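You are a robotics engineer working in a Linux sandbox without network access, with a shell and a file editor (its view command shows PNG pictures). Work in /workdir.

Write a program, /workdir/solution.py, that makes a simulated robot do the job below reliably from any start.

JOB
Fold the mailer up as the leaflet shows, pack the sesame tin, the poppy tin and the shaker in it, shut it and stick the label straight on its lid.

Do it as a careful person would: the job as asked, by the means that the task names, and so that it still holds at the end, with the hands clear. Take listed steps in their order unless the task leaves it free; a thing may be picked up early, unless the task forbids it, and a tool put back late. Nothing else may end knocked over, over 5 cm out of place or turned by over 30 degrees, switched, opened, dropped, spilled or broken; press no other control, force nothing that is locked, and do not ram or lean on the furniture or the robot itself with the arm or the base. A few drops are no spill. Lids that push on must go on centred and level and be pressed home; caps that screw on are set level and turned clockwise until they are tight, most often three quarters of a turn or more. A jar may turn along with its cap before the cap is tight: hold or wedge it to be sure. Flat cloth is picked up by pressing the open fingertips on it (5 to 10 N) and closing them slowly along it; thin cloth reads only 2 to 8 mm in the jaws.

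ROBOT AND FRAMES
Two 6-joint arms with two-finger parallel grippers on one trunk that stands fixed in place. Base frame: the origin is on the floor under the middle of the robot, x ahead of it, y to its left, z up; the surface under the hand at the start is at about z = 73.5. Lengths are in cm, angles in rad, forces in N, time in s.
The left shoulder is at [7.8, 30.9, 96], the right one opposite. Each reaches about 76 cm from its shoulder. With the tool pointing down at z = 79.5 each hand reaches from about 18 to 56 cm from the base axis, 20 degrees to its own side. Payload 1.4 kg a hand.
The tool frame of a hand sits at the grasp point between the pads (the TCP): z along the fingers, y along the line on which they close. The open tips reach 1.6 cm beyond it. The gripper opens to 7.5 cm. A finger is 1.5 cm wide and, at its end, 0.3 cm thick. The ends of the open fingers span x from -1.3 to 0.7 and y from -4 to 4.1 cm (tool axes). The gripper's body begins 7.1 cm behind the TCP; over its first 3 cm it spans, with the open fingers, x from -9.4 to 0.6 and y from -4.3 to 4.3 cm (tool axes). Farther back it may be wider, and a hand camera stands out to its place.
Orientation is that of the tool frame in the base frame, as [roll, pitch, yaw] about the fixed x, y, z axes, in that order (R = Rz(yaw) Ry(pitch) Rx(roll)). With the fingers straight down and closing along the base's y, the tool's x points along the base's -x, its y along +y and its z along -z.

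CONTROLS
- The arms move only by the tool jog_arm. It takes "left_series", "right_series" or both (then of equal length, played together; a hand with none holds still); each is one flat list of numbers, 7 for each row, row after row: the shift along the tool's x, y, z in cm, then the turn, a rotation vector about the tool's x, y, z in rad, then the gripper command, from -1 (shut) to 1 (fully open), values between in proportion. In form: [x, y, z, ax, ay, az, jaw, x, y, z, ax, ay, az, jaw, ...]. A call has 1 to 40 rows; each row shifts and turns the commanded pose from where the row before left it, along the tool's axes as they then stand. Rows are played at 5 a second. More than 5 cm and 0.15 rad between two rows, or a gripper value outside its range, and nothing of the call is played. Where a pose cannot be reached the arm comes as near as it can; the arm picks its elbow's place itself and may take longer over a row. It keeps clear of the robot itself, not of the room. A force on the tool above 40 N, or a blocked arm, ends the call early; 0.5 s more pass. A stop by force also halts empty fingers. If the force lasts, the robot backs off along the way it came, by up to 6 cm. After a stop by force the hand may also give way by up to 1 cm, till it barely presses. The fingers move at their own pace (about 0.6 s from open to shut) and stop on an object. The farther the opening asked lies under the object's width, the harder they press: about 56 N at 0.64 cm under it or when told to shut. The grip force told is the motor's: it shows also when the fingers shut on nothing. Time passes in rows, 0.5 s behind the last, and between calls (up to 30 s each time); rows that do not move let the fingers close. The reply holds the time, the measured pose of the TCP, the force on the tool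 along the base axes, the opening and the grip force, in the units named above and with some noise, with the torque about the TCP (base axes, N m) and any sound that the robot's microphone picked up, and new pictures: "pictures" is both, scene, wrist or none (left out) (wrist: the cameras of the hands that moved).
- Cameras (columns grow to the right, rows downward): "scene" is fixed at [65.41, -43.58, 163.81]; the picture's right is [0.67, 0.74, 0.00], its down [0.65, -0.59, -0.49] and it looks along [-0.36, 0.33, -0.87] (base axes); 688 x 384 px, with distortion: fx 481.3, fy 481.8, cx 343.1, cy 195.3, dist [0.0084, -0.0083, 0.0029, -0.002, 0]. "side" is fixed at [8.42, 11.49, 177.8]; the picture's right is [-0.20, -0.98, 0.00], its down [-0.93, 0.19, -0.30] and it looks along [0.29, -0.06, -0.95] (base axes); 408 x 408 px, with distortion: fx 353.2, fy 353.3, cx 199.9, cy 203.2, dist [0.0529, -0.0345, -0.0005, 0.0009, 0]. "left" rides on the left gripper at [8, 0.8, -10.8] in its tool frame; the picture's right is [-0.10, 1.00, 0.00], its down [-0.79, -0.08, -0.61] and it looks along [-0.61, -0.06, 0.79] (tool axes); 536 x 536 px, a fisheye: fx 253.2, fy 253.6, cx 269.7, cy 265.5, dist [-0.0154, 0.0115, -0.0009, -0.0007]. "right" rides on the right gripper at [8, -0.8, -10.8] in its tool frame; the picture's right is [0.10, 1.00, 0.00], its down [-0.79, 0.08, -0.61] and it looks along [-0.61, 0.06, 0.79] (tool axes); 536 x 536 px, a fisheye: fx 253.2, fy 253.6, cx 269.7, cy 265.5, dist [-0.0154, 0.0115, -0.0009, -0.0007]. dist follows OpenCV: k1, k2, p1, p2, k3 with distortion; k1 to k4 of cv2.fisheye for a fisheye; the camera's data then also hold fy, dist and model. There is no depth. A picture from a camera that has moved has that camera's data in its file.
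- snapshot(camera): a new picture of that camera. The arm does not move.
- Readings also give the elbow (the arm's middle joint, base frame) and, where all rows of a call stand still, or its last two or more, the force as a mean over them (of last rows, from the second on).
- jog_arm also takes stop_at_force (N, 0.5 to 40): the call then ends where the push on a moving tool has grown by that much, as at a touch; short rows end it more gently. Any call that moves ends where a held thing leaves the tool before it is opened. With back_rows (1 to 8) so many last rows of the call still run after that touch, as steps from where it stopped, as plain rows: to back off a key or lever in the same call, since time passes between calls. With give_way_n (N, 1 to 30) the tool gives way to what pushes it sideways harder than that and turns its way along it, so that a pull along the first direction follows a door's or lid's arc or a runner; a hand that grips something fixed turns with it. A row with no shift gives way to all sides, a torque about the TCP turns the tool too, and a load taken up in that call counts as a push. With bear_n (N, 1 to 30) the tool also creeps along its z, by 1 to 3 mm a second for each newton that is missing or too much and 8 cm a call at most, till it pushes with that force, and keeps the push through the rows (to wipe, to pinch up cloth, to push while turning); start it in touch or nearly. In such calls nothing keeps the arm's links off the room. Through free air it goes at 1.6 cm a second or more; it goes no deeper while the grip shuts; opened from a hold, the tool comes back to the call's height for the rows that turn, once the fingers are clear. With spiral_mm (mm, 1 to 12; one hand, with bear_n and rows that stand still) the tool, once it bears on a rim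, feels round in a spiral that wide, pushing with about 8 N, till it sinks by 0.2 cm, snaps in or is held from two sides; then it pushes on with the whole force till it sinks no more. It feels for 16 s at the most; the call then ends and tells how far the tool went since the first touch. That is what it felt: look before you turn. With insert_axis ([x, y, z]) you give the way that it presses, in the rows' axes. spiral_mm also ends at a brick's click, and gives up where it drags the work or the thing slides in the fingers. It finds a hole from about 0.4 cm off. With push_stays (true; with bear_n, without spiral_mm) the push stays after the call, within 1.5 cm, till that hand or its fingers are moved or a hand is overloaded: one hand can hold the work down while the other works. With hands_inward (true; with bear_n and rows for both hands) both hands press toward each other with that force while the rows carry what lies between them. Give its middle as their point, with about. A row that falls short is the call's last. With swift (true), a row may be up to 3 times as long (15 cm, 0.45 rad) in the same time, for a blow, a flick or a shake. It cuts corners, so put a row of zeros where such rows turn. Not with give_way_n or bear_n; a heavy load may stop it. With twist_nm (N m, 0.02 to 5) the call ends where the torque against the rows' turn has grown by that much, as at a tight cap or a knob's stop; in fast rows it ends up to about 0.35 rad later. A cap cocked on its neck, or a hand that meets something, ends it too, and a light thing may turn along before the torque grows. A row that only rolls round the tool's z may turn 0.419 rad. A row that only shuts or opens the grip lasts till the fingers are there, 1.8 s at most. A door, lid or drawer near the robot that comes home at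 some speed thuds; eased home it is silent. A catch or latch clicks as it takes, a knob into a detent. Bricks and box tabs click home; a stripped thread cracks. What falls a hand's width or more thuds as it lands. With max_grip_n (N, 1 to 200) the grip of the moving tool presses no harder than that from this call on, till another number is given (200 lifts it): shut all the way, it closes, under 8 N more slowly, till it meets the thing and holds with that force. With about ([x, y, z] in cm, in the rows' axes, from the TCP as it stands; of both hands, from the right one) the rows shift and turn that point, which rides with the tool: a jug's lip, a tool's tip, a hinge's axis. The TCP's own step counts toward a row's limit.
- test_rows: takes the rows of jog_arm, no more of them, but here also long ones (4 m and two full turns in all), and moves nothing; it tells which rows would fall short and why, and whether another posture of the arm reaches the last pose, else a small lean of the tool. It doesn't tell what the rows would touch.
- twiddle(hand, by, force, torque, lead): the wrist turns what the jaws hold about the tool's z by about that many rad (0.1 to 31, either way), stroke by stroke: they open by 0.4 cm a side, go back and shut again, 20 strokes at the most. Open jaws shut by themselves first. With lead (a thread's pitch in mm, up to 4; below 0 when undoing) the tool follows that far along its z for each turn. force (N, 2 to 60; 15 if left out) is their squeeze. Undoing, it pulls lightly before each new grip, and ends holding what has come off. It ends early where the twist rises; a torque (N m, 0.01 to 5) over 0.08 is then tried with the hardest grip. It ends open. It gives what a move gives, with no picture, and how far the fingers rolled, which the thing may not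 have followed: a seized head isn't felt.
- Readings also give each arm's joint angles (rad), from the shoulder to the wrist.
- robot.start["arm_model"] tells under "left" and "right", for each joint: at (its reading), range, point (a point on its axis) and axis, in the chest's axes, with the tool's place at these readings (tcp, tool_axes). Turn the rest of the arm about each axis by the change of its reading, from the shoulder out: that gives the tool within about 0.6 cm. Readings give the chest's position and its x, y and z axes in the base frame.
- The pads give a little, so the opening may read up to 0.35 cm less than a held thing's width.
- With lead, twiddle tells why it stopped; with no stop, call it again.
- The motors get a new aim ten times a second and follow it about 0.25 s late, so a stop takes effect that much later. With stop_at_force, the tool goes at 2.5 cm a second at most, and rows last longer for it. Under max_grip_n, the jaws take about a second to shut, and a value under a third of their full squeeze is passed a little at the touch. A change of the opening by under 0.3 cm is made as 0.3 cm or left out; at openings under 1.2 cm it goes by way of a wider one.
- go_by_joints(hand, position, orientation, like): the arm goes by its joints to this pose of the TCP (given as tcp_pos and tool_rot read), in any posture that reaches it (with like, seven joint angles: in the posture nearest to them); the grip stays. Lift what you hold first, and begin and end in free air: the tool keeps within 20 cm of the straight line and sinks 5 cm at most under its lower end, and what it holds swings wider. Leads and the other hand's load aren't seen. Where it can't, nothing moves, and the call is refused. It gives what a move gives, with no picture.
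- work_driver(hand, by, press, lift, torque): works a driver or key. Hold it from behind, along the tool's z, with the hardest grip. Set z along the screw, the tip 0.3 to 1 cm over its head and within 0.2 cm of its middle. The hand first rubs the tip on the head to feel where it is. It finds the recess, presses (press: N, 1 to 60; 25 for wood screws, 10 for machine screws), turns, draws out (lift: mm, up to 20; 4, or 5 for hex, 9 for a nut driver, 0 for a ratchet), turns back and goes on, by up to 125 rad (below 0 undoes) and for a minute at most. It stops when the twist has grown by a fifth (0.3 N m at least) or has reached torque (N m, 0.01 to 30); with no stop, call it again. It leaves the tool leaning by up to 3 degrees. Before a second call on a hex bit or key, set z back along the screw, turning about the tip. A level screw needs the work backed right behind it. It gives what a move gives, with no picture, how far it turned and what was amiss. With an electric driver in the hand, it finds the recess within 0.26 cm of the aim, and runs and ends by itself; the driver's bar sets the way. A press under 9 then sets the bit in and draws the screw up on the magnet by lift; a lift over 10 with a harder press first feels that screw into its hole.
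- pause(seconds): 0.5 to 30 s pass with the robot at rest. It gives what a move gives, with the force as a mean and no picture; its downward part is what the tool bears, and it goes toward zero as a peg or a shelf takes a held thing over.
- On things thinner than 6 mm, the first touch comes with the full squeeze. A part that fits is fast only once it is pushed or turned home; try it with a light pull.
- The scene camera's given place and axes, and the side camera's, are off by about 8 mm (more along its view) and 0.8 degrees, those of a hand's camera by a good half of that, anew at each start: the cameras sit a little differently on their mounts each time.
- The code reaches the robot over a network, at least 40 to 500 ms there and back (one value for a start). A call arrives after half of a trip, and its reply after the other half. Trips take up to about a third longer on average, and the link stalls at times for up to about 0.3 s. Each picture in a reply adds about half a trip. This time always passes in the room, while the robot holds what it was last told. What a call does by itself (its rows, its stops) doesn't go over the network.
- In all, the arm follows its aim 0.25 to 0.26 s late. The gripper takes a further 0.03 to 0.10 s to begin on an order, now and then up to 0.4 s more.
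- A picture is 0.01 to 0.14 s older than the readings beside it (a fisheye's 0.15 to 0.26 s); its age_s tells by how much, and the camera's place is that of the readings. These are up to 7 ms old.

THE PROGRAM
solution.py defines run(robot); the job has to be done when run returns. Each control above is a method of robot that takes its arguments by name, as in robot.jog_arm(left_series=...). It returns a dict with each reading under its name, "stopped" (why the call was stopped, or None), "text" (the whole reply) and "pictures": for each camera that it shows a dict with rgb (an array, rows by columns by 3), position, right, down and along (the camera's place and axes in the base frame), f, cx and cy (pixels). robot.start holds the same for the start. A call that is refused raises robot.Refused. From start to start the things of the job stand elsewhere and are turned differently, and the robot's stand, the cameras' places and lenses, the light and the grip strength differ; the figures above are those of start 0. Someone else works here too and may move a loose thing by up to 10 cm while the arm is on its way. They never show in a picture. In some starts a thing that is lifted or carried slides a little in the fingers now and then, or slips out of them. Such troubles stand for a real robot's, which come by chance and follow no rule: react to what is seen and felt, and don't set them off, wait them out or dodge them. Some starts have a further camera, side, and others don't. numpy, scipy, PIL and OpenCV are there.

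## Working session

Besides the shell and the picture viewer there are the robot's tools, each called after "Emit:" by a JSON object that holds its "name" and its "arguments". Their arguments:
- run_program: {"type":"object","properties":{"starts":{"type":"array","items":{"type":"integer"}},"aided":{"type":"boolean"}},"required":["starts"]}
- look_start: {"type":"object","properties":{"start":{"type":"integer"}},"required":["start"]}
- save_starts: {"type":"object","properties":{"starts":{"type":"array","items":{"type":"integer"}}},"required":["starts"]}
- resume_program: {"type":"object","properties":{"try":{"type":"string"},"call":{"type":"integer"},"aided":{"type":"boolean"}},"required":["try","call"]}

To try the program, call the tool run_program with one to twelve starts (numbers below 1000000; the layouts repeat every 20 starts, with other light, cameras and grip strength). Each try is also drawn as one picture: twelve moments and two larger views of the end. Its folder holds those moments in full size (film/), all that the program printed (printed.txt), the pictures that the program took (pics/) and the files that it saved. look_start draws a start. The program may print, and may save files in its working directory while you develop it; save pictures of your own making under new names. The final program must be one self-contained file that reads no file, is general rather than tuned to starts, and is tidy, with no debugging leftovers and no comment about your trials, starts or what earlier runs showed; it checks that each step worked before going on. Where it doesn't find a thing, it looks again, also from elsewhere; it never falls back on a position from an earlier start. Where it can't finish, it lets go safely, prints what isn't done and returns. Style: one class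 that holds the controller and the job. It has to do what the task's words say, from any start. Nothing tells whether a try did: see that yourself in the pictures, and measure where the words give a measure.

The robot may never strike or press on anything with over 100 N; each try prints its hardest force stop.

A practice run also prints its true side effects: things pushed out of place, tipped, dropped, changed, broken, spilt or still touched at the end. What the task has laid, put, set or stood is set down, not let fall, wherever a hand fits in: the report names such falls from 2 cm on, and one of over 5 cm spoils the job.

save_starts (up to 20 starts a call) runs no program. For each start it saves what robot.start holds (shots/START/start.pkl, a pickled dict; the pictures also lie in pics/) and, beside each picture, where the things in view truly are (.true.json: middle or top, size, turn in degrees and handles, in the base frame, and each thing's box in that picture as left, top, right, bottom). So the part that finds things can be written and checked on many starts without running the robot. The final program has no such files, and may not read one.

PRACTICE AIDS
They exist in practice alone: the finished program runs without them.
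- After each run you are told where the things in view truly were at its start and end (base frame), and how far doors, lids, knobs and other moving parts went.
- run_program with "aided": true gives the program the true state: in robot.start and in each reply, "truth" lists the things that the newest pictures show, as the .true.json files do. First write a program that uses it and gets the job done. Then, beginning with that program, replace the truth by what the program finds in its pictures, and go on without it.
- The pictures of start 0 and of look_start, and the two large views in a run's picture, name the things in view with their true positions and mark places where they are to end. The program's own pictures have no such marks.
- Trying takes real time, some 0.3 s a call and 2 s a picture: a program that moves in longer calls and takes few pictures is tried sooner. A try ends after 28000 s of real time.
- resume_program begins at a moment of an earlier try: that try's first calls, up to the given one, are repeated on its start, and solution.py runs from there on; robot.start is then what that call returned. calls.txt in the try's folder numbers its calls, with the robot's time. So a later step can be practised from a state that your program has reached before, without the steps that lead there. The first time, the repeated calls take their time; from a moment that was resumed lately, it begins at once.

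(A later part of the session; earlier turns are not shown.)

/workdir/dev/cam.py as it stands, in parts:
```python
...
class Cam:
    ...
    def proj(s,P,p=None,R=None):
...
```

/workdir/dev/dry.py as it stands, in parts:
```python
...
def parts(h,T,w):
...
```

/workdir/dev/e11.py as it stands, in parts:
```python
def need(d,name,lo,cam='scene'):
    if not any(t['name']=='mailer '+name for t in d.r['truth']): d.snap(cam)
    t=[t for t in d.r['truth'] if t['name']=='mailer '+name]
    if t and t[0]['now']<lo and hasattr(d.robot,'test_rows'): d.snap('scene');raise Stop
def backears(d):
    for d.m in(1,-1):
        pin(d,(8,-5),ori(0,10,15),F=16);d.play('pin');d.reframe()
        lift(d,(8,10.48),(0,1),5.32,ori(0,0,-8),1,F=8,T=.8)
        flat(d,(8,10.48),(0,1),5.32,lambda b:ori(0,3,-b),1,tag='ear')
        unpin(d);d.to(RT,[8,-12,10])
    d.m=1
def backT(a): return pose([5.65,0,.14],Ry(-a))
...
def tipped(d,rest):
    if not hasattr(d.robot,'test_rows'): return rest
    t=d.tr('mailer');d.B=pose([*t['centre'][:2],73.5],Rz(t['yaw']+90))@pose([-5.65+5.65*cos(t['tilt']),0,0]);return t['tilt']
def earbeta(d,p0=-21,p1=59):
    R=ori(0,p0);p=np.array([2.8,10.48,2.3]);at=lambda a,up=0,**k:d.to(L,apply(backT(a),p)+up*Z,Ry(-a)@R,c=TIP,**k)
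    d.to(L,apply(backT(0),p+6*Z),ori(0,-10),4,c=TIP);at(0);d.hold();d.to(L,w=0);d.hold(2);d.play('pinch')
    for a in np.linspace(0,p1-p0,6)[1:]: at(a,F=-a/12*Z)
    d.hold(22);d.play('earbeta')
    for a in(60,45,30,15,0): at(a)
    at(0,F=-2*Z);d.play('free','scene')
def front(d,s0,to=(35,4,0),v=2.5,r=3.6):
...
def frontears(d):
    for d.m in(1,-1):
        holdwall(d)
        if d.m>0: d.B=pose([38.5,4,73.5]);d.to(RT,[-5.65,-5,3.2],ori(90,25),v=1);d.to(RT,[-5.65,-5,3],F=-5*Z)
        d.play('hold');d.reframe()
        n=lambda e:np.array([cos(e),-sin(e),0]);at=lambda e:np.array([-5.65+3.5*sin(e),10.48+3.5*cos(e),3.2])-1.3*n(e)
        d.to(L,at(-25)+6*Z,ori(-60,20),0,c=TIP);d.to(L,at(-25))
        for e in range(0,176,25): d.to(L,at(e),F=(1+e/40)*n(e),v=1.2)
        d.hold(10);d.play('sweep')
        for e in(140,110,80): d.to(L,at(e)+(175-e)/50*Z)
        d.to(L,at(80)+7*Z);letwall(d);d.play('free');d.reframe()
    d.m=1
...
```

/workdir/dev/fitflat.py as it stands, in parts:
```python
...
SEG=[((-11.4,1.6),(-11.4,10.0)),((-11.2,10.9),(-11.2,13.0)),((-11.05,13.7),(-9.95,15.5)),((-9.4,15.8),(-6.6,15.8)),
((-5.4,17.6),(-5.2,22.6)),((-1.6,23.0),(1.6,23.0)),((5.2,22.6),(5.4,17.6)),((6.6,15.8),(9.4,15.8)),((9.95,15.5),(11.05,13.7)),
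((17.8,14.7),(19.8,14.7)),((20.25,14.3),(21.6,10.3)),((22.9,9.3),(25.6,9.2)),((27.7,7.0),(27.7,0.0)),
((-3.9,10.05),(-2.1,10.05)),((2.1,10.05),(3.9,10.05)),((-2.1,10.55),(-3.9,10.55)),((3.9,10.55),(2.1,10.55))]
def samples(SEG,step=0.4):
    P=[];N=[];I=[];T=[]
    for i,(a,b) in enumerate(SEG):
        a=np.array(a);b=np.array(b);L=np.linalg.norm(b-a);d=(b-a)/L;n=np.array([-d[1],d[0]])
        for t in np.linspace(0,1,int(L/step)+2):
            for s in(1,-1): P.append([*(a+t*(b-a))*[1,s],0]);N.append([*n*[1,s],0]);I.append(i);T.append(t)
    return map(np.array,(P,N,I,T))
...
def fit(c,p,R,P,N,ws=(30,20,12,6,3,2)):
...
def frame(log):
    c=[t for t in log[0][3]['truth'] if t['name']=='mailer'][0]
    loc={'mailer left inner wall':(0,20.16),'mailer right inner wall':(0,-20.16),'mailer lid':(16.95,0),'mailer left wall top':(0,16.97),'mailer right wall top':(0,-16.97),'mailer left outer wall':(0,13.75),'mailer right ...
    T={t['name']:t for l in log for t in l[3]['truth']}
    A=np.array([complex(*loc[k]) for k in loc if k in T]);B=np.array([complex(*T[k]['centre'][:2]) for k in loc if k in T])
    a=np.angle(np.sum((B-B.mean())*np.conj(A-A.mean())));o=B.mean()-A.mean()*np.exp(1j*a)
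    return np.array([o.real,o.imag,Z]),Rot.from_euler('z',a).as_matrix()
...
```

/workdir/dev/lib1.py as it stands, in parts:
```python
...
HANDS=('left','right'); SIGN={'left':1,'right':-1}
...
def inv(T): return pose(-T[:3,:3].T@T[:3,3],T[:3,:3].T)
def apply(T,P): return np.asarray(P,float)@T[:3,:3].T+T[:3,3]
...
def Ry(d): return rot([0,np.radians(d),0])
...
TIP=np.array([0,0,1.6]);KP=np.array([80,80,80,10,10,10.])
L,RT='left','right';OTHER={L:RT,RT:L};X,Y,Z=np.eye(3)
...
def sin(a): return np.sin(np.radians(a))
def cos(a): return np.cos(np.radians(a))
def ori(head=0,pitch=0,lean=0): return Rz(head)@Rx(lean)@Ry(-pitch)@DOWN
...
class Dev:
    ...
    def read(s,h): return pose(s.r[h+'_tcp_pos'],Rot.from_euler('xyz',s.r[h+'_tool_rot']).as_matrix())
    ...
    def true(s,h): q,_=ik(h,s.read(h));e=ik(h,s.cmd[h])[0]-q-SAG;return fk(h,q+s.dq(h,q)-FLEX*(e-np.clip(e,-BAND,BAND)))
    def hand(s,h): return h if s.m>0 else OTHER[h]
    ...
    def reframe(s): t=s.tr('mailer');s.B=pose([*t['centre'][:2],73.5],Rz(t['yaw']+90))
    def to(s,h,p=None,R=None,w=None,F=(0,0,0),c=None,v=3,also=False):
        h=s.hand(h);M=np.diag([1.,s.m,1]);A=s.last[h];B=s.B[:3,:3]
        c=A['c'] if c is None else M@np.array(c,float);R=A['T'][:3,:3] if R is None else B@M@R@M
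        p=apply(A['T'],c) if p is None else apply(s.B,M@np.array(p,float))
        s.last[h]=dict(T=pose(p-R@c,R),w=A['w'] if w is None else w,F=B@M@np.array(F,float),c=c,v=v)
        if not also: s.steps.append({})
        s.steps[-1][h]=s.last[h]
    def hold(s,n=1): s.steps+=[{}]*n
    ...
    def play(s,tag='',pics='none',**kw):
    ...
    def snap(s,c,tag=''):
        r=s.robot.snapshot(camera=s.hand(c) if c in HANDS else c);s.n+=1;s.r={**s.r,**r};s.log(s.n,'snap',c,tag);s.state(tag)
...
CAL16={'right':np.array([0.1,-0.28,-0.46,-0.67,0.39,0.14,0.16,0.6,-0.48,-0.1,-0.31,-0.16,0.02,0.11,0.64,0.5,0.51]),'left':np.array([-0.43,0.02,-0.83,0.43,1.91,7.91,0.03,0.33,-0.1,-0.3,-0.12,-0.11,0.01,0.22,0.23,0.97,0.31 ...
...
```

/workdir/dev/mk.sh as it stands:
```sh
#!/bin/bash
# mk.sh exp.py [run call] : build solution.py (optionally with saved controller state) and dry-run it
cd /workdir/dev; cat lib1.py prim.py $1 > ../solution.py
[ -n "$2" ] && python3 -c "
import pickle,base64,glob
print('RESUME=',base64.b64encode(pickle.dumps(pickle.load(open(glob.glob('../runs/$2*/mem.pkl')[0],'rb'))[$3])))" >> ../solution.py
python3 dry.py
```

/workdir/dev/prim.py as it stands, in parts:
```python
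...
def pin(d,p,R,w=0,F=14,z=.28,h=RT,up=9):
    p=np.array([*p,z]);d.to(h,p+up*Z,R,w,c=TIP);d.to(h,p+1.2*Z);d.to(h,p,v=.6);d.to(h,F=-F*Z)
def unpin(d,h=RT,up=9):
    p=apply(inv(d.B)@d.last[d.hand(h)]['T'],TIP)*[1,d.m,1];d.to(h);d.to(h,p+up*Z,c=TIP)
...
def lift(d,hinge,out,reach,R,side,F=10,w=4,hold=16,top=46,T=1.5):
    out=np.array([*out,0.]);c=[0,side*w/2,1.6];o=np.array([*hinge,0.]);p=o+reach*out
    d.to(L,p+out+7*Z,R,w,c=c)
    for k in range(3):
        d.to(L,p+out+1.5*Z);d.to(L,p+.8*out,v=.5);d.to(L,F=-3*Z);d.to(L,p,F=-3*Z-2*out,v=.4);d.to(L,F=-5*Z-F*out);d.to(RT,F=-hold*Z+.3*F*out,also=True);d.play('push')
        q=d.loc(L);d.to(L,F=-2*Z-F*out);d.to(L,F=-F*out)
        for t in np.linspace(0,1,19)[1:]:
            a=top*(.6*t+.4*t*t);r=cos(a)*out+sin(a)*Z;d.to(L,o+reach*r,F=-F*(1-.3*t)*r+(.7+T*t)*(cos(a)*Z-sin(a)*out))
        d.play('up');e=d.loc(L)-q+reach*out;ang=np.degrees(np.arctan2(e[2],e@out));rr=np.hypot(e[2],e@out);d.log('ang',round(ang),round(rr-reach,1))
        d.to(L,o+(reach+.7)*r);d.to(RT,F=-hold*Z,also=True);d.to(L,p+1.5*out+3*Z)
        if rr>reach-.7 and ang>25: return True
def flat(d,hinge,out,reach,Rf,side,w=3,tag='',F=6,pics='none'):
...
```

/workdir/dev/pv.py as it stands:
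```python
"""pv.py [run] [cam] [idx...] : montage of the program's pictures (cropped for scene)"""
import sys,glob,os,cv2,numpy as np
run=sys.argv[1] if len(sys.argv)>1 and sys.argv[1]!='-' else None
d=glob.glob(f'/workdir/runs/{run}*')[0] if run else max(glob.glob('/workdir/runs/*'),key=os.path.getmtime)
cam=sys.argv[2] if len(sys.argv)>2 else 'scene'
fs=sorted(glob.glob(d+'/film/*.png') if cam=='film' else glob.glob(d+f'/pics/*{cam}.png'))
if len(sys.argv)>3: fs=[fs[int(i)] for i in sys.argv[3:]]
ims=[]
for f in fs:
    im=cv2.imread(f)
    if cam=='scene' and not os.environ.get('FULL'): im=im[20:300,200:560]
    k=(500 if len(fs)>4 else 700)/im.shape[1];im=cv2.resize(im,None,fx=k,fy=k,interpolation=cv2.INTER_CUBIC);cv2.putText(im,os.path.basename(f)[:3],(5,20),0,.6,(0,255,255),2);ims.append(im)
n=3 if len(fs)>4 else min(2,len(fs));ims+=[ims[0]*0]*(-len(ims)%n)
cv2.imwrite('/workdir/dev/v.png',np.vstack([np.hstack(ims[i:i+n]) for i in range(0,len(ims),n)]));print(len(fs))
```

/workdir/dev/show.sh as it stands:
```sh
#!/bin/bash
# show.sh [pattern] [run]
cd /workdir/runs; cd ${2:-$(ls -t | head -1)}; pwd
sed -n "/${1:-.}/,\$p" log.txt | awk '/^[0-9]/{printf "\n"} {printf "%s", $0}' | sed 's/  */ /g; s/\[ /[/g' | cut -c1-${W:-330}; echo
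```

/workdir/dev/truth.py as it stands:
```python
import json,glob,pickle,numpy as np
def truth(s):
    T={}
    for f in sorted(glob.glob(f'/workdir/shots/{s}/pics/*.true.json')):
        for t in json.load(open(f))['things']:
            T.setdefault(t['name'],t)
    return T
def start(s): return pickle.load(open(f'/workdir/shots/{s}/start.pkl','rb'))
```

Emit:
{"name": "resume_program", "arguments": {"try": "037_start16", "call": 66, "aided": true}}

```text
start 16: the program ran to its end; ended at 268 s after 6 calls; force stops 0; side effects: gift box left back ear is still touched; gift box right side is still touched; gift box right roll is still touched; gift box right inner is still touched; picture: runs/038_start16/film.png
truly, at the start (base frame, cm): mailer middle [28.3, -1.7, 73.6], turned -89.0 degrees; sesame tin middle [66.3, 25.2, 74.7], turned -146.0 degrees; mailer inside top [28.7, -1.7, 73.8], turned -89.0 degrees; poppy tin middle [54.9, 18.0, 74.7], turned -46.0 degrees; shaker middle [45.6, 27.9, 75.2], turned 151.0 degrees; label middle [48.3, -29.9, 81.0], turned -102.0 degrees; mailer left inner wall middle [27.8, 18.5, 73.6], turned to 0.0 degrees (shut 90.0, open 0.0); mailer left wall top middle [27.9, 15.3, 73.6], turned to 0.0 degrees (shut 90.0, open 0.0); mailer left back ear middle [36.4, 11.5, 73.6], turned to 0.0 degrees (shut 90.0, open 0.0); mailer left outer wall middle [28.0, 12.1, 73.6], turned to 0.0 degrees (shut 90.0, open 0.0); mailer left lid wing middle [45.0, 10.5, 73.6], turned to 0.0 degrees (shut 90.0, open 0.0); mailer right outer wall middle [28.6, -15.4, 73.6], turned to 0.0 degrees (shut 90.0, open 0.0); mailer right front ear middle [20.2, -14.9, 73.6], turned to -0.0 degrees (shut 90.0, open 0.0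); mailer front wall middle [19.8, -1.9, 73.6], turned to -0.0 degrees (shut 90.0, open 0.0); mailer right wall top middle [28.7, -18.7, 73.6], turned to 0.0 degrees (shut 90.0, open 0.0); mailer left front ear middle [19.6, 11.1, 73.6], turned to -0.0 degrees (shut 90.0, open 0.0)
truly, at the end (base frame, cm): mailer middle [38.4, 7.1, 74.1], turned -92.0 degrees; sesame tin middle [66.3, 25.2, 74.7], turned -146.0 degrees; mailer inside top [38.8, 7.0, 74.2], turned -92.0 degrees; poppy tin middle [54.1, 37.3, 74.7], turned -22.0 degrees; shaker middle [47.3, 41.2, 75.2], turned 170.0 degrees; label middle [48.3, -29.9, 81.0], turned -102.0 degrees; mailer left back ear middle [42.0, 17.3, 76.4], turned to 95.0 degrees (shut 90.0, open 0.0); mailer right inner wall middle [38.0, -2.4, 80.3], turned to 116.2 degrees (shut 90.0, open 0.0); mailer right front ear middle [34.7, -2.9, 77.4], turned to 96.5 degrees (shut 90.0, open 0.0); mailer right outer wall middle [37.9, -4.4, 77.4], turned to 74.7 degrees (shut 90.0, open 0.0); mailer right wall top middle [37.9, -5.1, 80.5], turned to -2.2 degrees (shut 90.0, open 0.0); mailer left outer wall middle [39.0, 20.8, 73.7], turned to 2.6 degrees (shut 90.0, open 0.0); mailer left front ear middle [35.6, 17.5, 76.5], turned to 96.7 degrees (shut 90.0, open 0.0); mailer left inner wall middle [39.1, 24.5, 76.6], turned to 78.8 degrees (shut 90.0, open 0.0); mailer left wall top middle [39.1, 24.0, 73.7], turned to 8.2 degrees (shut 90.0, open 0.0); mailer left lid wing middle [44.6, 19.1, 85.0], turned to 0.4 degrees (shut 90.0, open 0.0)
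truly, parts that move: mailer left inner wall turns from 90 (shut) to 0 (open) degrees: 0 at the start, 0 to 78.8 on the way, 78.8 at the end; mailer left wall top turns from 90 (shut) to 0 (open) degrees: 0 at the start, 0 to 8.3 on the way, 8.2 at the end; mailer left back ear turns from 90 (shut) to 0 (open) degrees: 0 at the start, 0 to 95.6 on the way, 95 at the end; mailer left outer wall turns from 90 (shut) to 0 (open) degrees: 0 at the start, 0 to 2.6 on the way, 2.6 at the end; mailer left lid wing turns from 90 (shut) to 0 (open) degrees: 0 at the start, 0 to 0.4 on the way, 0.4 at the end; mailer right outer wall turns from 90 (shut) to 0 (open) degrees: 0 at the start, 0 to 74.7 on the way, 74.7 at the end; mailer right front ear turns from 90 (shut) to 0 (open) degrees: -0 at the start, -0 to 112.6 on the way, 96.5 at the end; mailer front wall turns from 90 (shut) to 0 (open) degrees: -0 at the start, -0 to 88 on the way, 87.9 at the end
```

```bash
cd /workdir/dev; ./show.sh
```

```text
/workdir/runs/038_start16

67 upright t 260 l [3.3 10.2 2.5] e [-0.2 0.1 0.1] F [2 4 6] w 0.2 r [-1.4 -11.7 3.3] e [-1.4 -0.7 -0.7] F [-5 -10 2] w 7.5 LBE=94 M=[38.1,6.6,73.6]-3/0 RIW=10 ROW=70 RWT=70
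68 half t 262 l [3.3 10.5 2.5] e [-0.2 0.4 0. ] F [0 5 9] w 0.2 r [-1.6 -10.7 3.4] e [-1.6 0.3 -0.6] F [-1 -3 1] w 5.5 LBE=95 M=[38.0,7.1,73.7]-4/0 RBE=113 RFE=113 RIW=118 ROW=57 RWT=0
69 more t 263 r [-1.4 -9.7 3.9] e [-1.4 1.3 0.1] F [-2 -6 3] w 5.5 LBE=94 M=[38.1,7.0,73.7]-3/0 RBE=143 RFE=99 ROW=67 RWT=-2
70 more t 264 r [-1.4 -8.7 4.6] e [-1.4 2.3 0.8] F [-5 -8 6] w 5.5 LBE=96 LFE=97 LOW=2 M=[38.2,7.1,74.0]-3/2 RBE=151 RFE=96 ROW=72 RWT=-3
71 squeeze t 266 r [-1. -8. 4.8] e [-1. 2.5 1.1] F [-3 -8 8] w 5.5 LBE=95 LOW=3 M=[38.4,7.1,74.1]-2/2 RIW=116 ROW=74 RWT=-2
72 open t 267 l [3.2 10.6 2.4] e [-0.2 0.5 -0.1] F [1 1 6] w 0.2 r [-1. -7.9 4.8] e [-1. 2.6 1.1] F [-2 -4 5] w 5.5 ROW=75
```

```bash
cd /workdir/dev; python3 pv.py - right 0 1; python3 -c "
import pickle
for n,tag,r,c in pickle.load(open('../runs/038_start16/keep.pkl','rb'))[:1]:
    for t in r['truth']: print({k:v for k,v in t.items() if k in('name','centre','size','now','yaw')})
"
```

```text
2
{'name': 'mailer', 'centre': [38.1, 6.6, 73.6], 'size': [21.6, 11.3, 0.3], 'yaw': -93.0}
{'name': 'sesame tin', 'centre': [66.3, 25.2, 74.7], 'size': [5.4, 5.4, 2.4], 'yaw': -146.0}
{'name': 'mailer inside', 'size': [17.2, 8.6], 'yaw': -93.0}
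{'name': 'poppy tin', 'centre': [54.1, 37.3, 74.7], 'size': [5.4, 5.4, 2.4], 'yaw': -22.0}
{'name': 'shaker', 'centre': [47.3, 41.2, 75.2], 'size': [4.4, 4.4, 3.4], 'yaw': 170.0}
{'name': 'label', 'centre': [48.3, -29.9, 81.0], 'size': [6.0, 9.0, 0.0], 'yaw': -102.0}
{'name': 'mailer left back ear', 'centre': [42.0, 16.7, 76.5], 'now': 93.6}
{'name': 'mailer right inner wall', 'centre': [37.5, -3.2, 81.0], 'now': 9.5}
{'name': 'mailer right wall top', 'centre': [37.4, -5.9, 79.3], 'now': 70.1}
{'name': 'mailer right front ear', 'centre': [34.2, -3.4, 76.5], 'now': 96.3}
{'name': 'mailer right outer wall', 'centre': [37.4, -5.2, 76.4], 'now': 70.0}
{'name': 'mailer left outer wall', 'centre': [38.9, 20.3, 73.7], 'now': 0.8}
{'name': 'mailer left front ear', 'centre': [35.4, 17.0, 76.5], 'now': 96.5}
{'name': 'mailer right back ear', 'centre': [40.8, -4.1, 76.5], 'now': 88.8}
{'name': 'mailer left inner wall', 'centre': [39.1, 24.0, 76.7], 'now': 78.8}
{'name': 'mailer left wall top', 'centre': [39.1, 23.5, 73.8], 'now': 8.2}
```

View /workdir/dev/v.png

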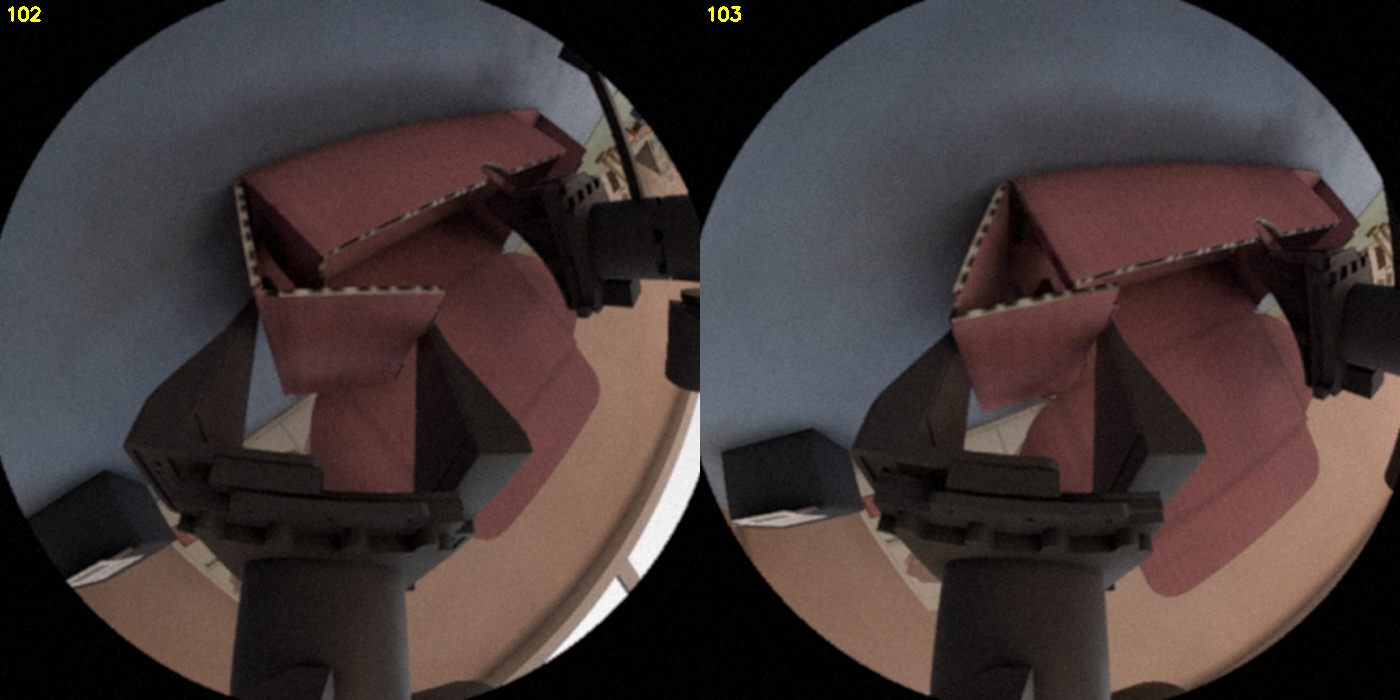

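```bash
cd /workdir/dev; cat > t2.py <<'EOF'
from dry import *
import glob
m=pickle.load(open(glob.glob(f'../runs/{sys.argv[1]}*/mem.pkl')[0],'rb'));K=pickle.load(open(glob.glob(f'../runs/{sys.argv[1]}*/keep.pkl')[0],'rb'))
os.chdir('/tmp/dry')
for n,tag,r,c in K:
    if n!=int(sys.argv[2]): continue
    class R: start=r
    d=Dev(R,CAL16);d.cmd=c;d.reframe();print(r['text'][:400])
    for h in HANDS:
        print(h,(inv(d.B)@d.true(h)).round(2)*100)
        for k,p in parts(h,d.true(h),r[h+'_width']).items():
            p=apply(inv(d.B),p);print('  ',k,p.min(0),p.max(0))
EOF
python3 t2.py 038 67; python3 -c "
import cv2,glob,numpy as np
fs=sorted(glob.glob('../runs/038*/pics/*scene.png'))[:1]+sorted(glob.glob('../runs/038*/pics/*side.png'))[:1]+sorted(glob.glob('../runs/038*/pics/*left.png'))[:1];print(fs)
I=[cv2.imread(f) for f in fs];I[0]=I[0][110:250,260:400];I[1]=I[1][110:290,130:310]
cv2.imwrite('v.png',np.hstack([cv2.resize(i,(560,560),interpolation=cv2.INTER_CUBIC) for i in I]))"
```

```text
time: 260.4
left_tcp_pos: [40.33, 16.09, 76.84]
left_tool_rot: [2.997, 0.92, 2.91]
left_wrist_force: [2.2, 4.5, 5.6]
left_mean force: [2.09, 5.24, 4.97]
left_ft_torque: [0.05, -0.15, 0.2]
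left_width: 0.22
left_grasp_force: 59.8
left_joint angles: [0.531, 0.492, 0.0, 2.597, -0.819, 1.95, 0.194]
left_elbow: [18.5, 22.69, 119.3]
right_tcp_pos: [35.91, -3.04, 80.51]
right_tool_rot: [2.354, 0.351, 2.76
left [[-59.  -6.  81. 210.]
 [ -3. 100.   5. 999.]
 [-81.   0. -59. 349.]
 [  0.   0.   0. 100.]]
   finger [-2.4  7.3  2.1] [ 4.3 12.4 13.3]
   body [-9.1  5.2  7. ] [ 2.4 14.2 18.2]
   cam [-15.5   7.9   1.5] [-10.2  11.8   6.6]
   wrist [-23.2   4.1  15.2] [-1.8 18.  46.6]
right [[ -89.   -0.   46. -160.]
 [  30.   76.   58. -998.]
 [ -35.   66.  -67.  688.]
 [   0.    0.    0.  100.]]
   finger [ -4.4 -20.    3. ] [ 4.2 -5.9 17.1]
   body [ -7.2 -22.4   8.4] [  3.7 -10.5  20.6]
   cam [-17.1 -18.3   8.8] [-12.2 -12.4  14.8]
   wrist [-22.6 -33.9  17.7] [  1.5 -15.1  48.1]
['../runs/038_start16/pics/101_scene.png', '../runs/038_start16/pics/102_left.png']
```

View /workdir/dev/v.png

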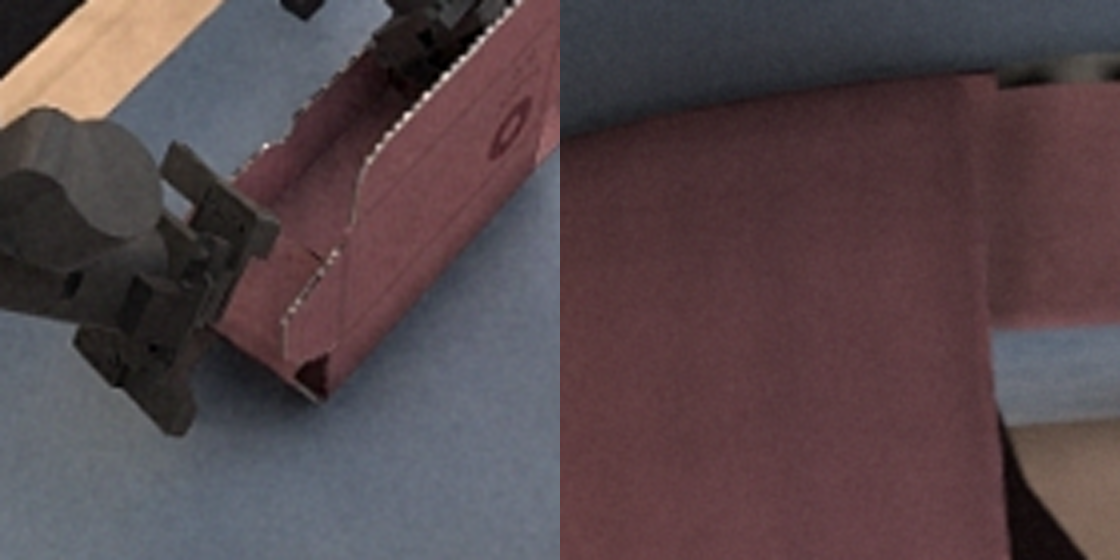

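```bash
cd /workdir/dev; cat fitflat.py cam.py top.py; ls ../runs | tr '\n' ' '
```

```text
from cam import *
from scipy.optimize import least_squares
from scipy.ndimage import map_coordinates, gaussian_filter
Z=73.78
# half outline: (u,v) segments with the card on the left when v>0 walking...
SEG=[((-11.4,1.6),(-11.4,10.0)),((-11.2,10.9),(-11.2,13.0)),((-11.05,13.7),(-9.95,15.5)),((-9.4,15.8),(-6.6,15.8)),
((-5.4,17.6),(-5.2,22.6)),((-1.6,23.0),(1.6,23.0)),((5.2,22.6),(5.4,17.6)),((6.6,15.8),(9.4,15.8)),((9.95,15.5),(11.05,13.7)),
((17.8,14.7),(19.8,14.7)),((20.25,14.3),(21.6,10.3)),((22.9,9.3),(25.6,9.2)),((27.7,7.0),(27.7,0.0)),
((-3.9,10.05),(-2.1,10.05)),((2.1,10.05),(3.9,10.05)),((-2.1,10.55),(-3.9,10.55)),((3.9,10.55),(2.1,10.55))]
def samples(SEG,step=0.4):
    P=[];N=[];I=[];T=[]
    for i,(a,b) in enumerate(SEG):
        a=np.array(a);b=np.array(b);L=np.linalg.norm(b-a);d=(b-a)/L;n=np.array([-d[1],d[0]])
        for t in np.linspace(0,1,int(L/step)+2):
            for s in(1,-1): P.append([*(a+t*(b-a))*[1,s],0]);N.append([*n*[1,s],0]);I.append(i);T.append(t)
    return map(np.array,(P,N,I,T))
def pink(rgb):
    f=gaussian_filter(rgb.astype('f4'),(0.6,0.6,0)); return (f[...,0]-0.5*f[...,1]-0.5*f[...,2]), f.mean(2)
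def edges(c,p,R,P,N,w,img):
    g,lum=img
    a=c.proj(P,p,R);T=np.c_[-N[:,1],N[:,0],N[:,2]];t=c.proj(P+0.05*T,p,R)-a;t/=np.linalg.norm(t,axis=1)[:,None]
    n=np.c_[-t[:,1],t[:,0]];n*=np.sign(np.sum(n*(c.proj(P+0.05*N,p,R)-a),1))[:,None]
    s=np.arange(-w-2,w+2.01,0.5);X=a[:,None]+s[None,:,None]*n[:,None]
    v=map_coordinates(g,[X[...,1],X[...,0]],order=1,cval=0);l=map_coordinates(lum,[X[...,1],X[...,0]],order=1,cval=0)
    d=v[:,:-6]-v[:,6:]; k=np.argmax(d,1);r=np.arange(len(k));kk=np.clip(k,1,d.shape[1]-2)
    y0,y1,y2=d[r,kk-1],d[r,kk],d[r,kk+1];off=s[kk+3]+0.5*np.clip(0.5*(y0-y2)/(y0-2*y1+y2-1e-9),-1,1)
    ok=(k==kk)&(y1>0.25*l[r,kk])&(l[r,kk+6]>0.55*l[r,kk])&(l[r,kk]>30)
    return a+off[:,None]*n,n,ok
def fit(c,p,R,P,N,ws=(30,20,12,6,3,2)):
    img=pink(c.rgb)
    for w in ws:
        Q=P.copy(); Q[:,2]-=0.28*(np.sum((p-P)*N,1)>0)*SIDE
        m,n,ok=edges(c,p,R,Q,N,w,img)
        def res(x): return np.sum((c.proj(Q[ok],p+x[:3],Rot.from_rotvec(x[3:]/30).as_matrix()@R)-m[ok])*n[ok],1)
        x=least_squares(lambda x:np.r_[res(x),x*(0.02*w)],np.zeros(6),loss='cauchy',f_scale=w/5).x
        r=res(x);p=p+x[:3];R=Rot.from_rotvec(x[3:]/30).as_matrix()@R
    return p,R,m,n,ok,r,Q
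SIDE=0.5
def frame(log):
    c=[t for t in log[0][3]['truth'] if t['name']=='mailer'][0]
    loc={'mailer left inner wall':(0,20.16),'mailer right inner wall':(0,-20.16),'mailer lid':(16.95,0),'mailer left wall top':(0,16.97),'mailer right wall top':(0,-16.97),'mailer left outer wall':(0,13.75),'mailer right outer wall':(0,-13.75),'mailer front wall':(-8.54,0),'mailer back wall':(8.55,0),'mailer':(0,0)}
    T={t['name']:t for l in log for t in l[3]['truth']}
    A=np.array([complex(*loc[k]) for k in loc if k in T]);B=np.array([complex(*T[k]['centre'][:2]) for k in loc if k in T])
    a=np.angle(np.sum((B-B.mean())*np.conj(A-A.mean())));o=B.mean()-A.mean()*np.exp(1j*a)
    return np.array([o.real,o.imag,Z]),Rot.from_euler('z',a).as_matrix()
if __name__=='__main__':
    import pickle
    np.set_printoptions(precision=2,suppress=True,linewidth=200)
    P,N,I,T=samples(SEG); out=[]
    for s in(5,16):
        st,log=pickle.load(open(f'/workdir/runs/003_start{s}/cal.pkl','rb'));o,B=frame(log)
        for h,pc,Rc,r in log:
            if h not in r['pictures']: continue
            c=Cam(r['pictures'][h]);p,R,m,n,ok,res,Q=fit(c,B.T@(c.p-o),B.T@c.R,P,N)
            Rt=Rot.from_euler('xyz',r[h+'_tool_rot']).as_matrix();pt=np.array(r[h+'_tcp_pos'])
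            dR=B@R@c.R.T; ptrue=o+B@p+dR@(pt-c.p)
            if s==16: print(s,h[0],ok.sum(),'%.2f'%np.median(abs(res)),'dtcp',ptrue-pt,'drot',np.degrees(Rot.from_matrix(dR).as_rotvec()),'tool',np.degrees(Rt.T@Rot.from_matrix(dR).as_rotvec()))
            c.rgb=None;c.d=None
            out.append(dict(s=s,h=h,c=c,p=p,R=R,m=m,n=n,ok=ok,o=o,B=B,q=np.array(r[h+'_joint angles'])[[0,1,3,4,5,6]],pt=pt,Rt=Rt,res=np.median(abs(res)),F=r.get(h+'_mean force')))
    pickle.dump(out,open('flat.pkl','wb'))
import numpy as np, json, cv2
from PIL import Image
from scipy.spatial.transform import Rotation as Rot
def loadpic(f):
    d=json.load(open(f.replace('.png','.json')))
    d={k:(np.array(v) if isinstance(v,list) else v) for k,v in d.items()}
    d['rgb']=np.array(Image.open(f).convert('RGB')); return d
class Cam:
    def __init__(s,d):
        s.d=d; s.p=np.array(d['position'],float); s.R=Rot.from_matrix(np.c_[d['right'],d['down'],d['along']]).as_matrix(); s.rgb=d['rgb']
        s.f=np.array([d['f'],d.get('fy',d['f'])]); s.c=np.array([d['cx'],d['cy']]); s.k=np.array(d['dist']); s.fish=d['model']=='fisheye'
    def proj(s,P,p=None,R=None):
        q=(np.asarray(P,float)-(s.p if p is None else p))@(s.R if R is None else R)
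        k=s.k
        if s.fish:
            r=np.hypot(q[...,0],q[...,1])+1e-12; t=np.arctan2(r,q[...,2]); t2=t*t
            g=t*(1+t2*(k[0]+t2*(k[1]+t2*(k[2]+t2*k[3]))))/r
            return q[...,:2]*g[...,None]*s.f+s.c
        x=q[...,0]/q[...,2];y=q[...,1]/q[...,2];r2=x*x+y*y;g=1+r2*(k[0]+r2*(k[1]+r2*k[4]))
        return np.stack([x*g+2*k[2]*x*y+k[3]*(r2+2*x*x),y*g+k[2]*(r2+2*y*y)+2*k[3]*x*y],-1)*s.f+s.c
    def ray(s,px):
        m=(np.asarray(px,float)-s.c)/s.f;k=s.k
        if s.fish:
            r=np.hypot(m[...,0],m[...,1])+1e-12;t=r.copy()
            for _ in range(8):
                t2=t*t;t=r/(1+t2*(k[0]+t2*(k[1]+t2*(k[2]+t2*k[3]))))
            q=np.concatenate([m*(np.sin(t)/r)[...,None],np.cos(t)[...,None]],-1)
        else:
            u=cv2.undistortPoints(m.reshape(-1,1,2),np.eye(3),k).reshape(m.shape);q=np.concatenate([u,np.ones(u.shape[:-1]+(1,))],-1)
        return q@s.R.T
    def hit(s,px,z):
        d=s.ray(px); return s.p+d*((z-s.p[2])/d[...,2])[...,None]
from truth import *
from cam import *
import cv2
ims=[]
for s in range(20):
    p=start(s)['pictures']['side'];c=Cam(p);k=3
    yy,xx=np.meshgrid(np.arange(55,-55,-1/k),np.arange(80,8,-1/k))
    uv=c.proj(np.c_[xx.ravel(),yy.ravel(),np.full(xx.size,73.5)]).reshape(*xx.shape,2).astype(np.float32)
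    im=cv2.remap(np.asarray(p['rgb'])[...,::-1].copy(),uv,None,cv2.INTER_LINEAR)
    P=lambda x,y:(int((55-y)*k),int((80-x)*k))
    cv2.drawMarker(im,P(38,0),(0,255,0),0,9);l=truth(s)['label'];a=np.radians(l['yaw']);f=np.array([-np.sin(a),np.cos(a)]);n=np.array([f[1],-f[0]])
    cv2.polylines(im,[np.array([P(*(np.array(l['centre'][:2])+f*(3.8+5.9*i)+n*6*j)) for i,j in((1,1),(1,-1),(-1,-1),(-1,1))])],True,(0,255,255))
    cv2.putText(im,str(s),(3,15),0,.5,(0,255,255),2);ims.append(im)
cv2.imwrite('v.png',np.vstack([np.hstack(ims[i:i+5]) for i in range(0,20,5)]))
002_start0 003_start16 003_start5 004_start16 005_start16 006_start16 007_start16 008_start16 009_start16 010_start16 011_start16 012_start16 013_start16 014_start16 015_start16 016_start16 017_start16 018_start16 019_start16 020_start16 021_start16 022_start16 023_start16 024_start16 025_start16 026_start16 027_start16 028_start16 029_start16 030_start16 031_start16 032_start16 033_start16 034_start16 035_start16 036_start16 037_start16 038_start16 
```

```bash
cd /workdir/dev; cat > rect.py <<'EOF'
from fitflat import *
import pickle
P,N,I,T=samples(SEG);st,log=pickle.load(open('/workdir/runs/003_start16/cal.pkl','rb'));o,B=frame(log);k=32
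uu,vv=np.meshgrid(np.arange(-13,30,1/k),np.arange(24,4,-1/k));ims=[]
for h,pc,Rc,r in log:
    if h!='left' or h not in r['pictures']: continue
    c=Cam(r['pictures'][h]);p,R,m,n,ok,res,Q=fit(c,B.T@(c.p-o),B.T@c.R,P,N)
    uv=c.proj(np.stack([uu,vv,0*uu],-1),p,R).astype('f4');im=cv2.remap(np.asarray(c.rgb)[...,::-1].copy(),uv,None,cv2.INTER_CUBIC).astype('f4');im[im.mean(2)<55]=np.nan;ims.append(im)
im=np.nan_to_num(np.nanmedian(ims,0)*1.5).clip(0,255).astype('u1').copy()
for u in range(-12,30,2):
    for v in range(6,24,2): cv2.circle(im,((u+13)*k,(24-v)*k),1,(0,255,255))
    cv2.putText(im,str(u),((u+13)*k-8,12),0,.4,(0,255,255))
for v in range(6,24,2): cv2.putText(im,str(v),(0,(24-v)*k+4),0,.4,(0,255,255))
cv2.imwrite('v.png',im)
EOF
python3 rect.py 2>/dev/null
```

```text
(no output)
```

View /workdir/dev/v.png

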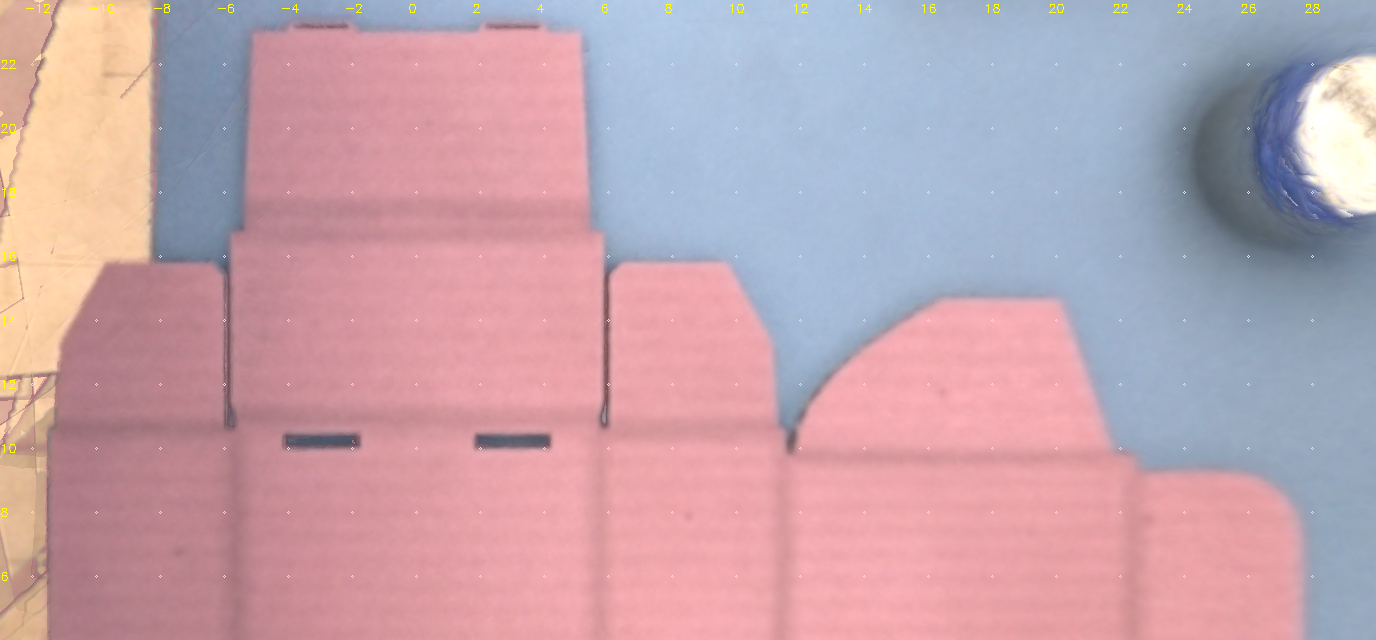

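```bash
cd /workdir/dev; sed '/^def ridge/,$d' e11.py > e15.py; python3 - <<'EOF'
s=open('e15.py').read()
s=s.replace("for e in range(0,176,25): d.to(L,at(e),F=(1+e/40)*n(e),v=1.2)\n        d.hold(10)","for e in range(0,162,23): d.to(L,at(e),F=(1+e/80)*n(e),v=1.2)\n        d.hold(3)").replace("[38.5,4,73.5]","[41,4,73.5]").replace("[-5.65,-5,3.2]","[-5.65,-5,3.3]").replace("F=8,T=.8)","F=7,T=.8,top=36)")
open('e15.py','w').write(s)
s=open('prim.py').read().replace("if rr>reach-.7 and ang>25","if rr>reach-1 and ang>20");open('prim.py','w').write(s)
EOF
cat >> e15.py <<'EOF'
def pol(a,r,o=(10.83,.14)): return np.array([0,o[0]+r*cos(a),o[1]+r*sin(a)])
def flap(d,w=4):
    R=ori(0,5,-8);c=[0,w/2,1.6];p=23*Y
    d.to(L,p+Y+9*Z,R,w,c=c);d.to(L,p+Y+1.5*Z);d.to(L,p+.8*Y,v=.5);d.to(L,F=-3*Z);d.to(L,p,F=-3*Z-2*Y,v=.4);d.to(L,F=-5*Z-9*Y);d.to(RT,F=-16*Z+3*Y,also=True);d.play('push')
    d.to(L,F=-2*Z-9*Y);d.to(L,F=-9*Y)
    for a in(.7,1.5,2.4,3.4,4.5,6,8,10,12,15): d.to(L,pol(a,12.17)-.14*Z,F=-np.interp(a,[3,15],[9,5])*Y+.7*Z)
    d.play('up1')
    for a in(20,25,30,35,40,45): d.to(L,pol(a,12.17)-.14*Z,F=-4.5*Y)
    d.play('up2')
    for a in(55,65,75,85): d.to(L,pol(a,np.interp(a,[45,75],[12.1,10.8])),F=-2*Y,v=1.2)
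    d.hold(5);d.play('up3','scene')
    for a in(60,35): d.to(L,pol(a,11))
    d.to(L,[0,22,13]);d.play('free')
def flaps(d):
    for d.m in(1,-1):
        pin(d,(0,-2),ori(0,20,14),F=16);d.play('pin');d.reframe();flap(d);unpin(d);d.to(RT,[-2,-14,14]);need(d,d.hand(L)+' outer wall',25)
    d.m=1
def holdback(d,a0=29,a1=88):
    R=ori(0,-34);p=np.array([2.2,-10.48,2.4]);at=lambda a,**k:d.to(RT,apply(backT(a),p),Ry(-a)@R,c=TIP,**k)
    d.to(RT,apply(backT(a0),p)+7*Z-X,Ry(-a0-8)@R,4,c=TIP);at(a0);d.hold();d.to(RT,w=0);d.hold(2);d.play('earpinch')
    for a in np.linspace(a0,a1,5)[1:]: at(a,F=-(a-a0)/6*Z)
    d.play('holdback','both')
def roll(d,u=0,P=30,r=3.2):
    F0=d.last[d.hand(RT)]['F'][2]*Z;A=(10.83,5.93)
    def at(p,w,lean,**k): d.to(L,p+u*X,ori(0,P,-lean),w,c=[0,-w/2,1.6],**k)
    at(pol(35,17),0,42);at(pol(28,12.5),0,42);at(pol(35,9.5),0,42)
    for a in(50,65,80,88): at(pol(a,5.8+r),0,42,F=-(a-40)/16*Y,v=1.2)
    d.play('upright','both')
    for b in(15,30,45,60,75,90): at(pol(86+b,r,A),np.interp(b,[15,75],[1,6]),42,F=(3+b/18)*pol(170+b*.8,1,(0,0)),v=.8)
    d.to(RT,F=F0+2*Y,also=True);d.hold(3);d.play('over','both')
    def at(y,z,w,lean,**k): d.to(L,[u,y,z],ori(0,P,-lean),w,c=[0,w/2,1.6],**k)
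    for lean in(42,35,24): at(11,3.4,.8+5*sin(lean),lean,F=-2*Y-3*Z)
    d.play('half','both')
    at(11,3.3,.8+5*sin(13),13,F=-1*Y-3*Z);d.play('more')
    at(11,3.2,.8+5*sin(5),5,F=-1*Y-3*Z);d.to(RT,F=F0,also=True);d.play('more')
    at(11,3.2,.9,0,F=-3*Z);d.to(L,w=0,c=TIP,F=-3*Z);d.hold(2);d.play('squeeze','both')
    d.to(L);d.to(L,w=3);d.hold(2);d.play('open','both')
def job(d):
    d.snap('scene');d.reframe();backears(d);d.to(RT,[6,-22,14]);earbeta(d);front(d,tipped(d,45));frontears(d);flaps(d)
    d.play();d.reframe();holdback(d,max(35,d.ang.get('BW',44)));d.reframe();d.bad=-3;roll(d)
EOF
./mk.sh e15.py 019 8; ./show.sh . 019_start16 | head -12
```

```text
20 pinch t 44  LIMIT left [0.3 1.5 0.2 1.7 1.5 0.3]
21 earbeta t 52  LIMIT left [0.3 1.5 0.2 1.7 1.5 0.3]
22 free t 56  LIMIT left [0.3 1.5 0.2 1.7 1.5 0.3]
25 over t 72  LIMIT left [0.3 1.5 0.2 1.7 1.5 0.3]
21 earbeta lcam-table:0.9
27 roll rwrist-mast:1.3
28 take finger-finger:1.0 finger-body:0.5 body-body:1.1
29 out finger-finger:0.5 body-finger:0.1 body-body:1.0
30 press body-finger:0.4
31 free lcam-plate:0.0
36 sweep body-body:0.7
calls 51 time 183
/workdir/runs/019_start16

3 press t 23 l [1.6 12.6 0.4] e [-0.4 0.1 0.1] F [-4 3 9] w 0.0 r [1.7 -12.7 0.4] e [-0.3 -0.2 0.2] F [0 2 12] w 0.0 
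4 drag t 26 l [2.8 12.8 0.3] e [0.8 0.3 0.1] F [-6 0 6] w 0.0 r [2.6 -12.3 0.5] e [0.6 0.2 0.2] F [-9 -7 7] w 0.0 M=[38.2,4.1,73.7]0/0
5 drag t 27 l [2.2 12.3 0.3] e [0.2 -0.2 0. ] F [2 2 6] w 0.0 r [1.6 -12.4 0.5] e [-0.4 0.1 0.2] F [-2 -2 5] w 0.0 M=[37.7,4.0,73.6]-1/0
6 drag t 28 l [2.3 12.5 0.3] e [0.3 -0. 0. ] F [3 -1 6] w 0.0 r [3.1 -12.5 0.5] e [1.1 0. 0.2] F [-4 -3 5] w 0.0 
7 up t 30 l [1.9 12.6 9.2] e [-0.1 0.1 -0.1] F [1 0 -5] w 0.0 r [2. -12.9 9.3] e [-0. -0.4 0. ] F [-2 0 -2] w 0.0 M=[37.7,4.0,73.7]-1/0
8 snap right 
9 push sides t 34 l [-0.3 23.3 -0.1] e [-0.3 0.3 -0.1] F [-3 15 5] w 4.1 r [-0.1 -22.6 0. ] e [-0.1 0.4 0. ] F [-5 -13 5] w 4.1 M=[37.7,4.2,73.7]-1/0
10 flick t 36 l [-0.7 19.3 5.3] e [-0.4 1.5 -0.5] F [4 4 8] w 4.0 r [-0.5 -20.1 4.9] e [-0.4 -3. -1.2] F [-6 -9 7] w 4.0 LIW=67 LWT=6 M=[37.4,4.2,73.6]-1/0 RIW=47 RWT=10
11 off t 37 l [-0.2 18.5 8. ] e [0. 0.6 0.1] F [3 1 -3] w 4.0 r [0.1 -18.6 7.9] e [0.3 -0.7 0. ] F [-1 -1 -2] w 4.0 LIW=31 LWT=0 RIW=19 RWT=-1
12 pin t 44 l [-11.3 4.3 8.9] e [-0.3 0.3 -0.1] F [1 -2 0] w 4.0 r [8.1 -0.1 0.5] e [-0.4 -0.1 0.2] F [5 4 16] w 6.5 
```

```bash
cd /workdir/dev; sed -i "s/d.snap('scene');d.reframe();backears/d.snap('scene');d.reframe();slide(d,(33,3,0));backears/" e15.py; ./mk.sh e15.py 019 8
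```

```text
26 earbeta lcam-table:0.9 lcam-plate:0.0
27 free lcam-plate:0.6
32 roll rwrist-mast:1.3
33 take finger-finger:1.0 finger-body:0.5 body-body:1.1
34 out finger-finger:0.5 body-finger:0.1 body-body:1.0
35 press body-finger:0.4
36 free lcam-plate:0.0
41 sweep body-body:0.7
calls 56 time 190
```

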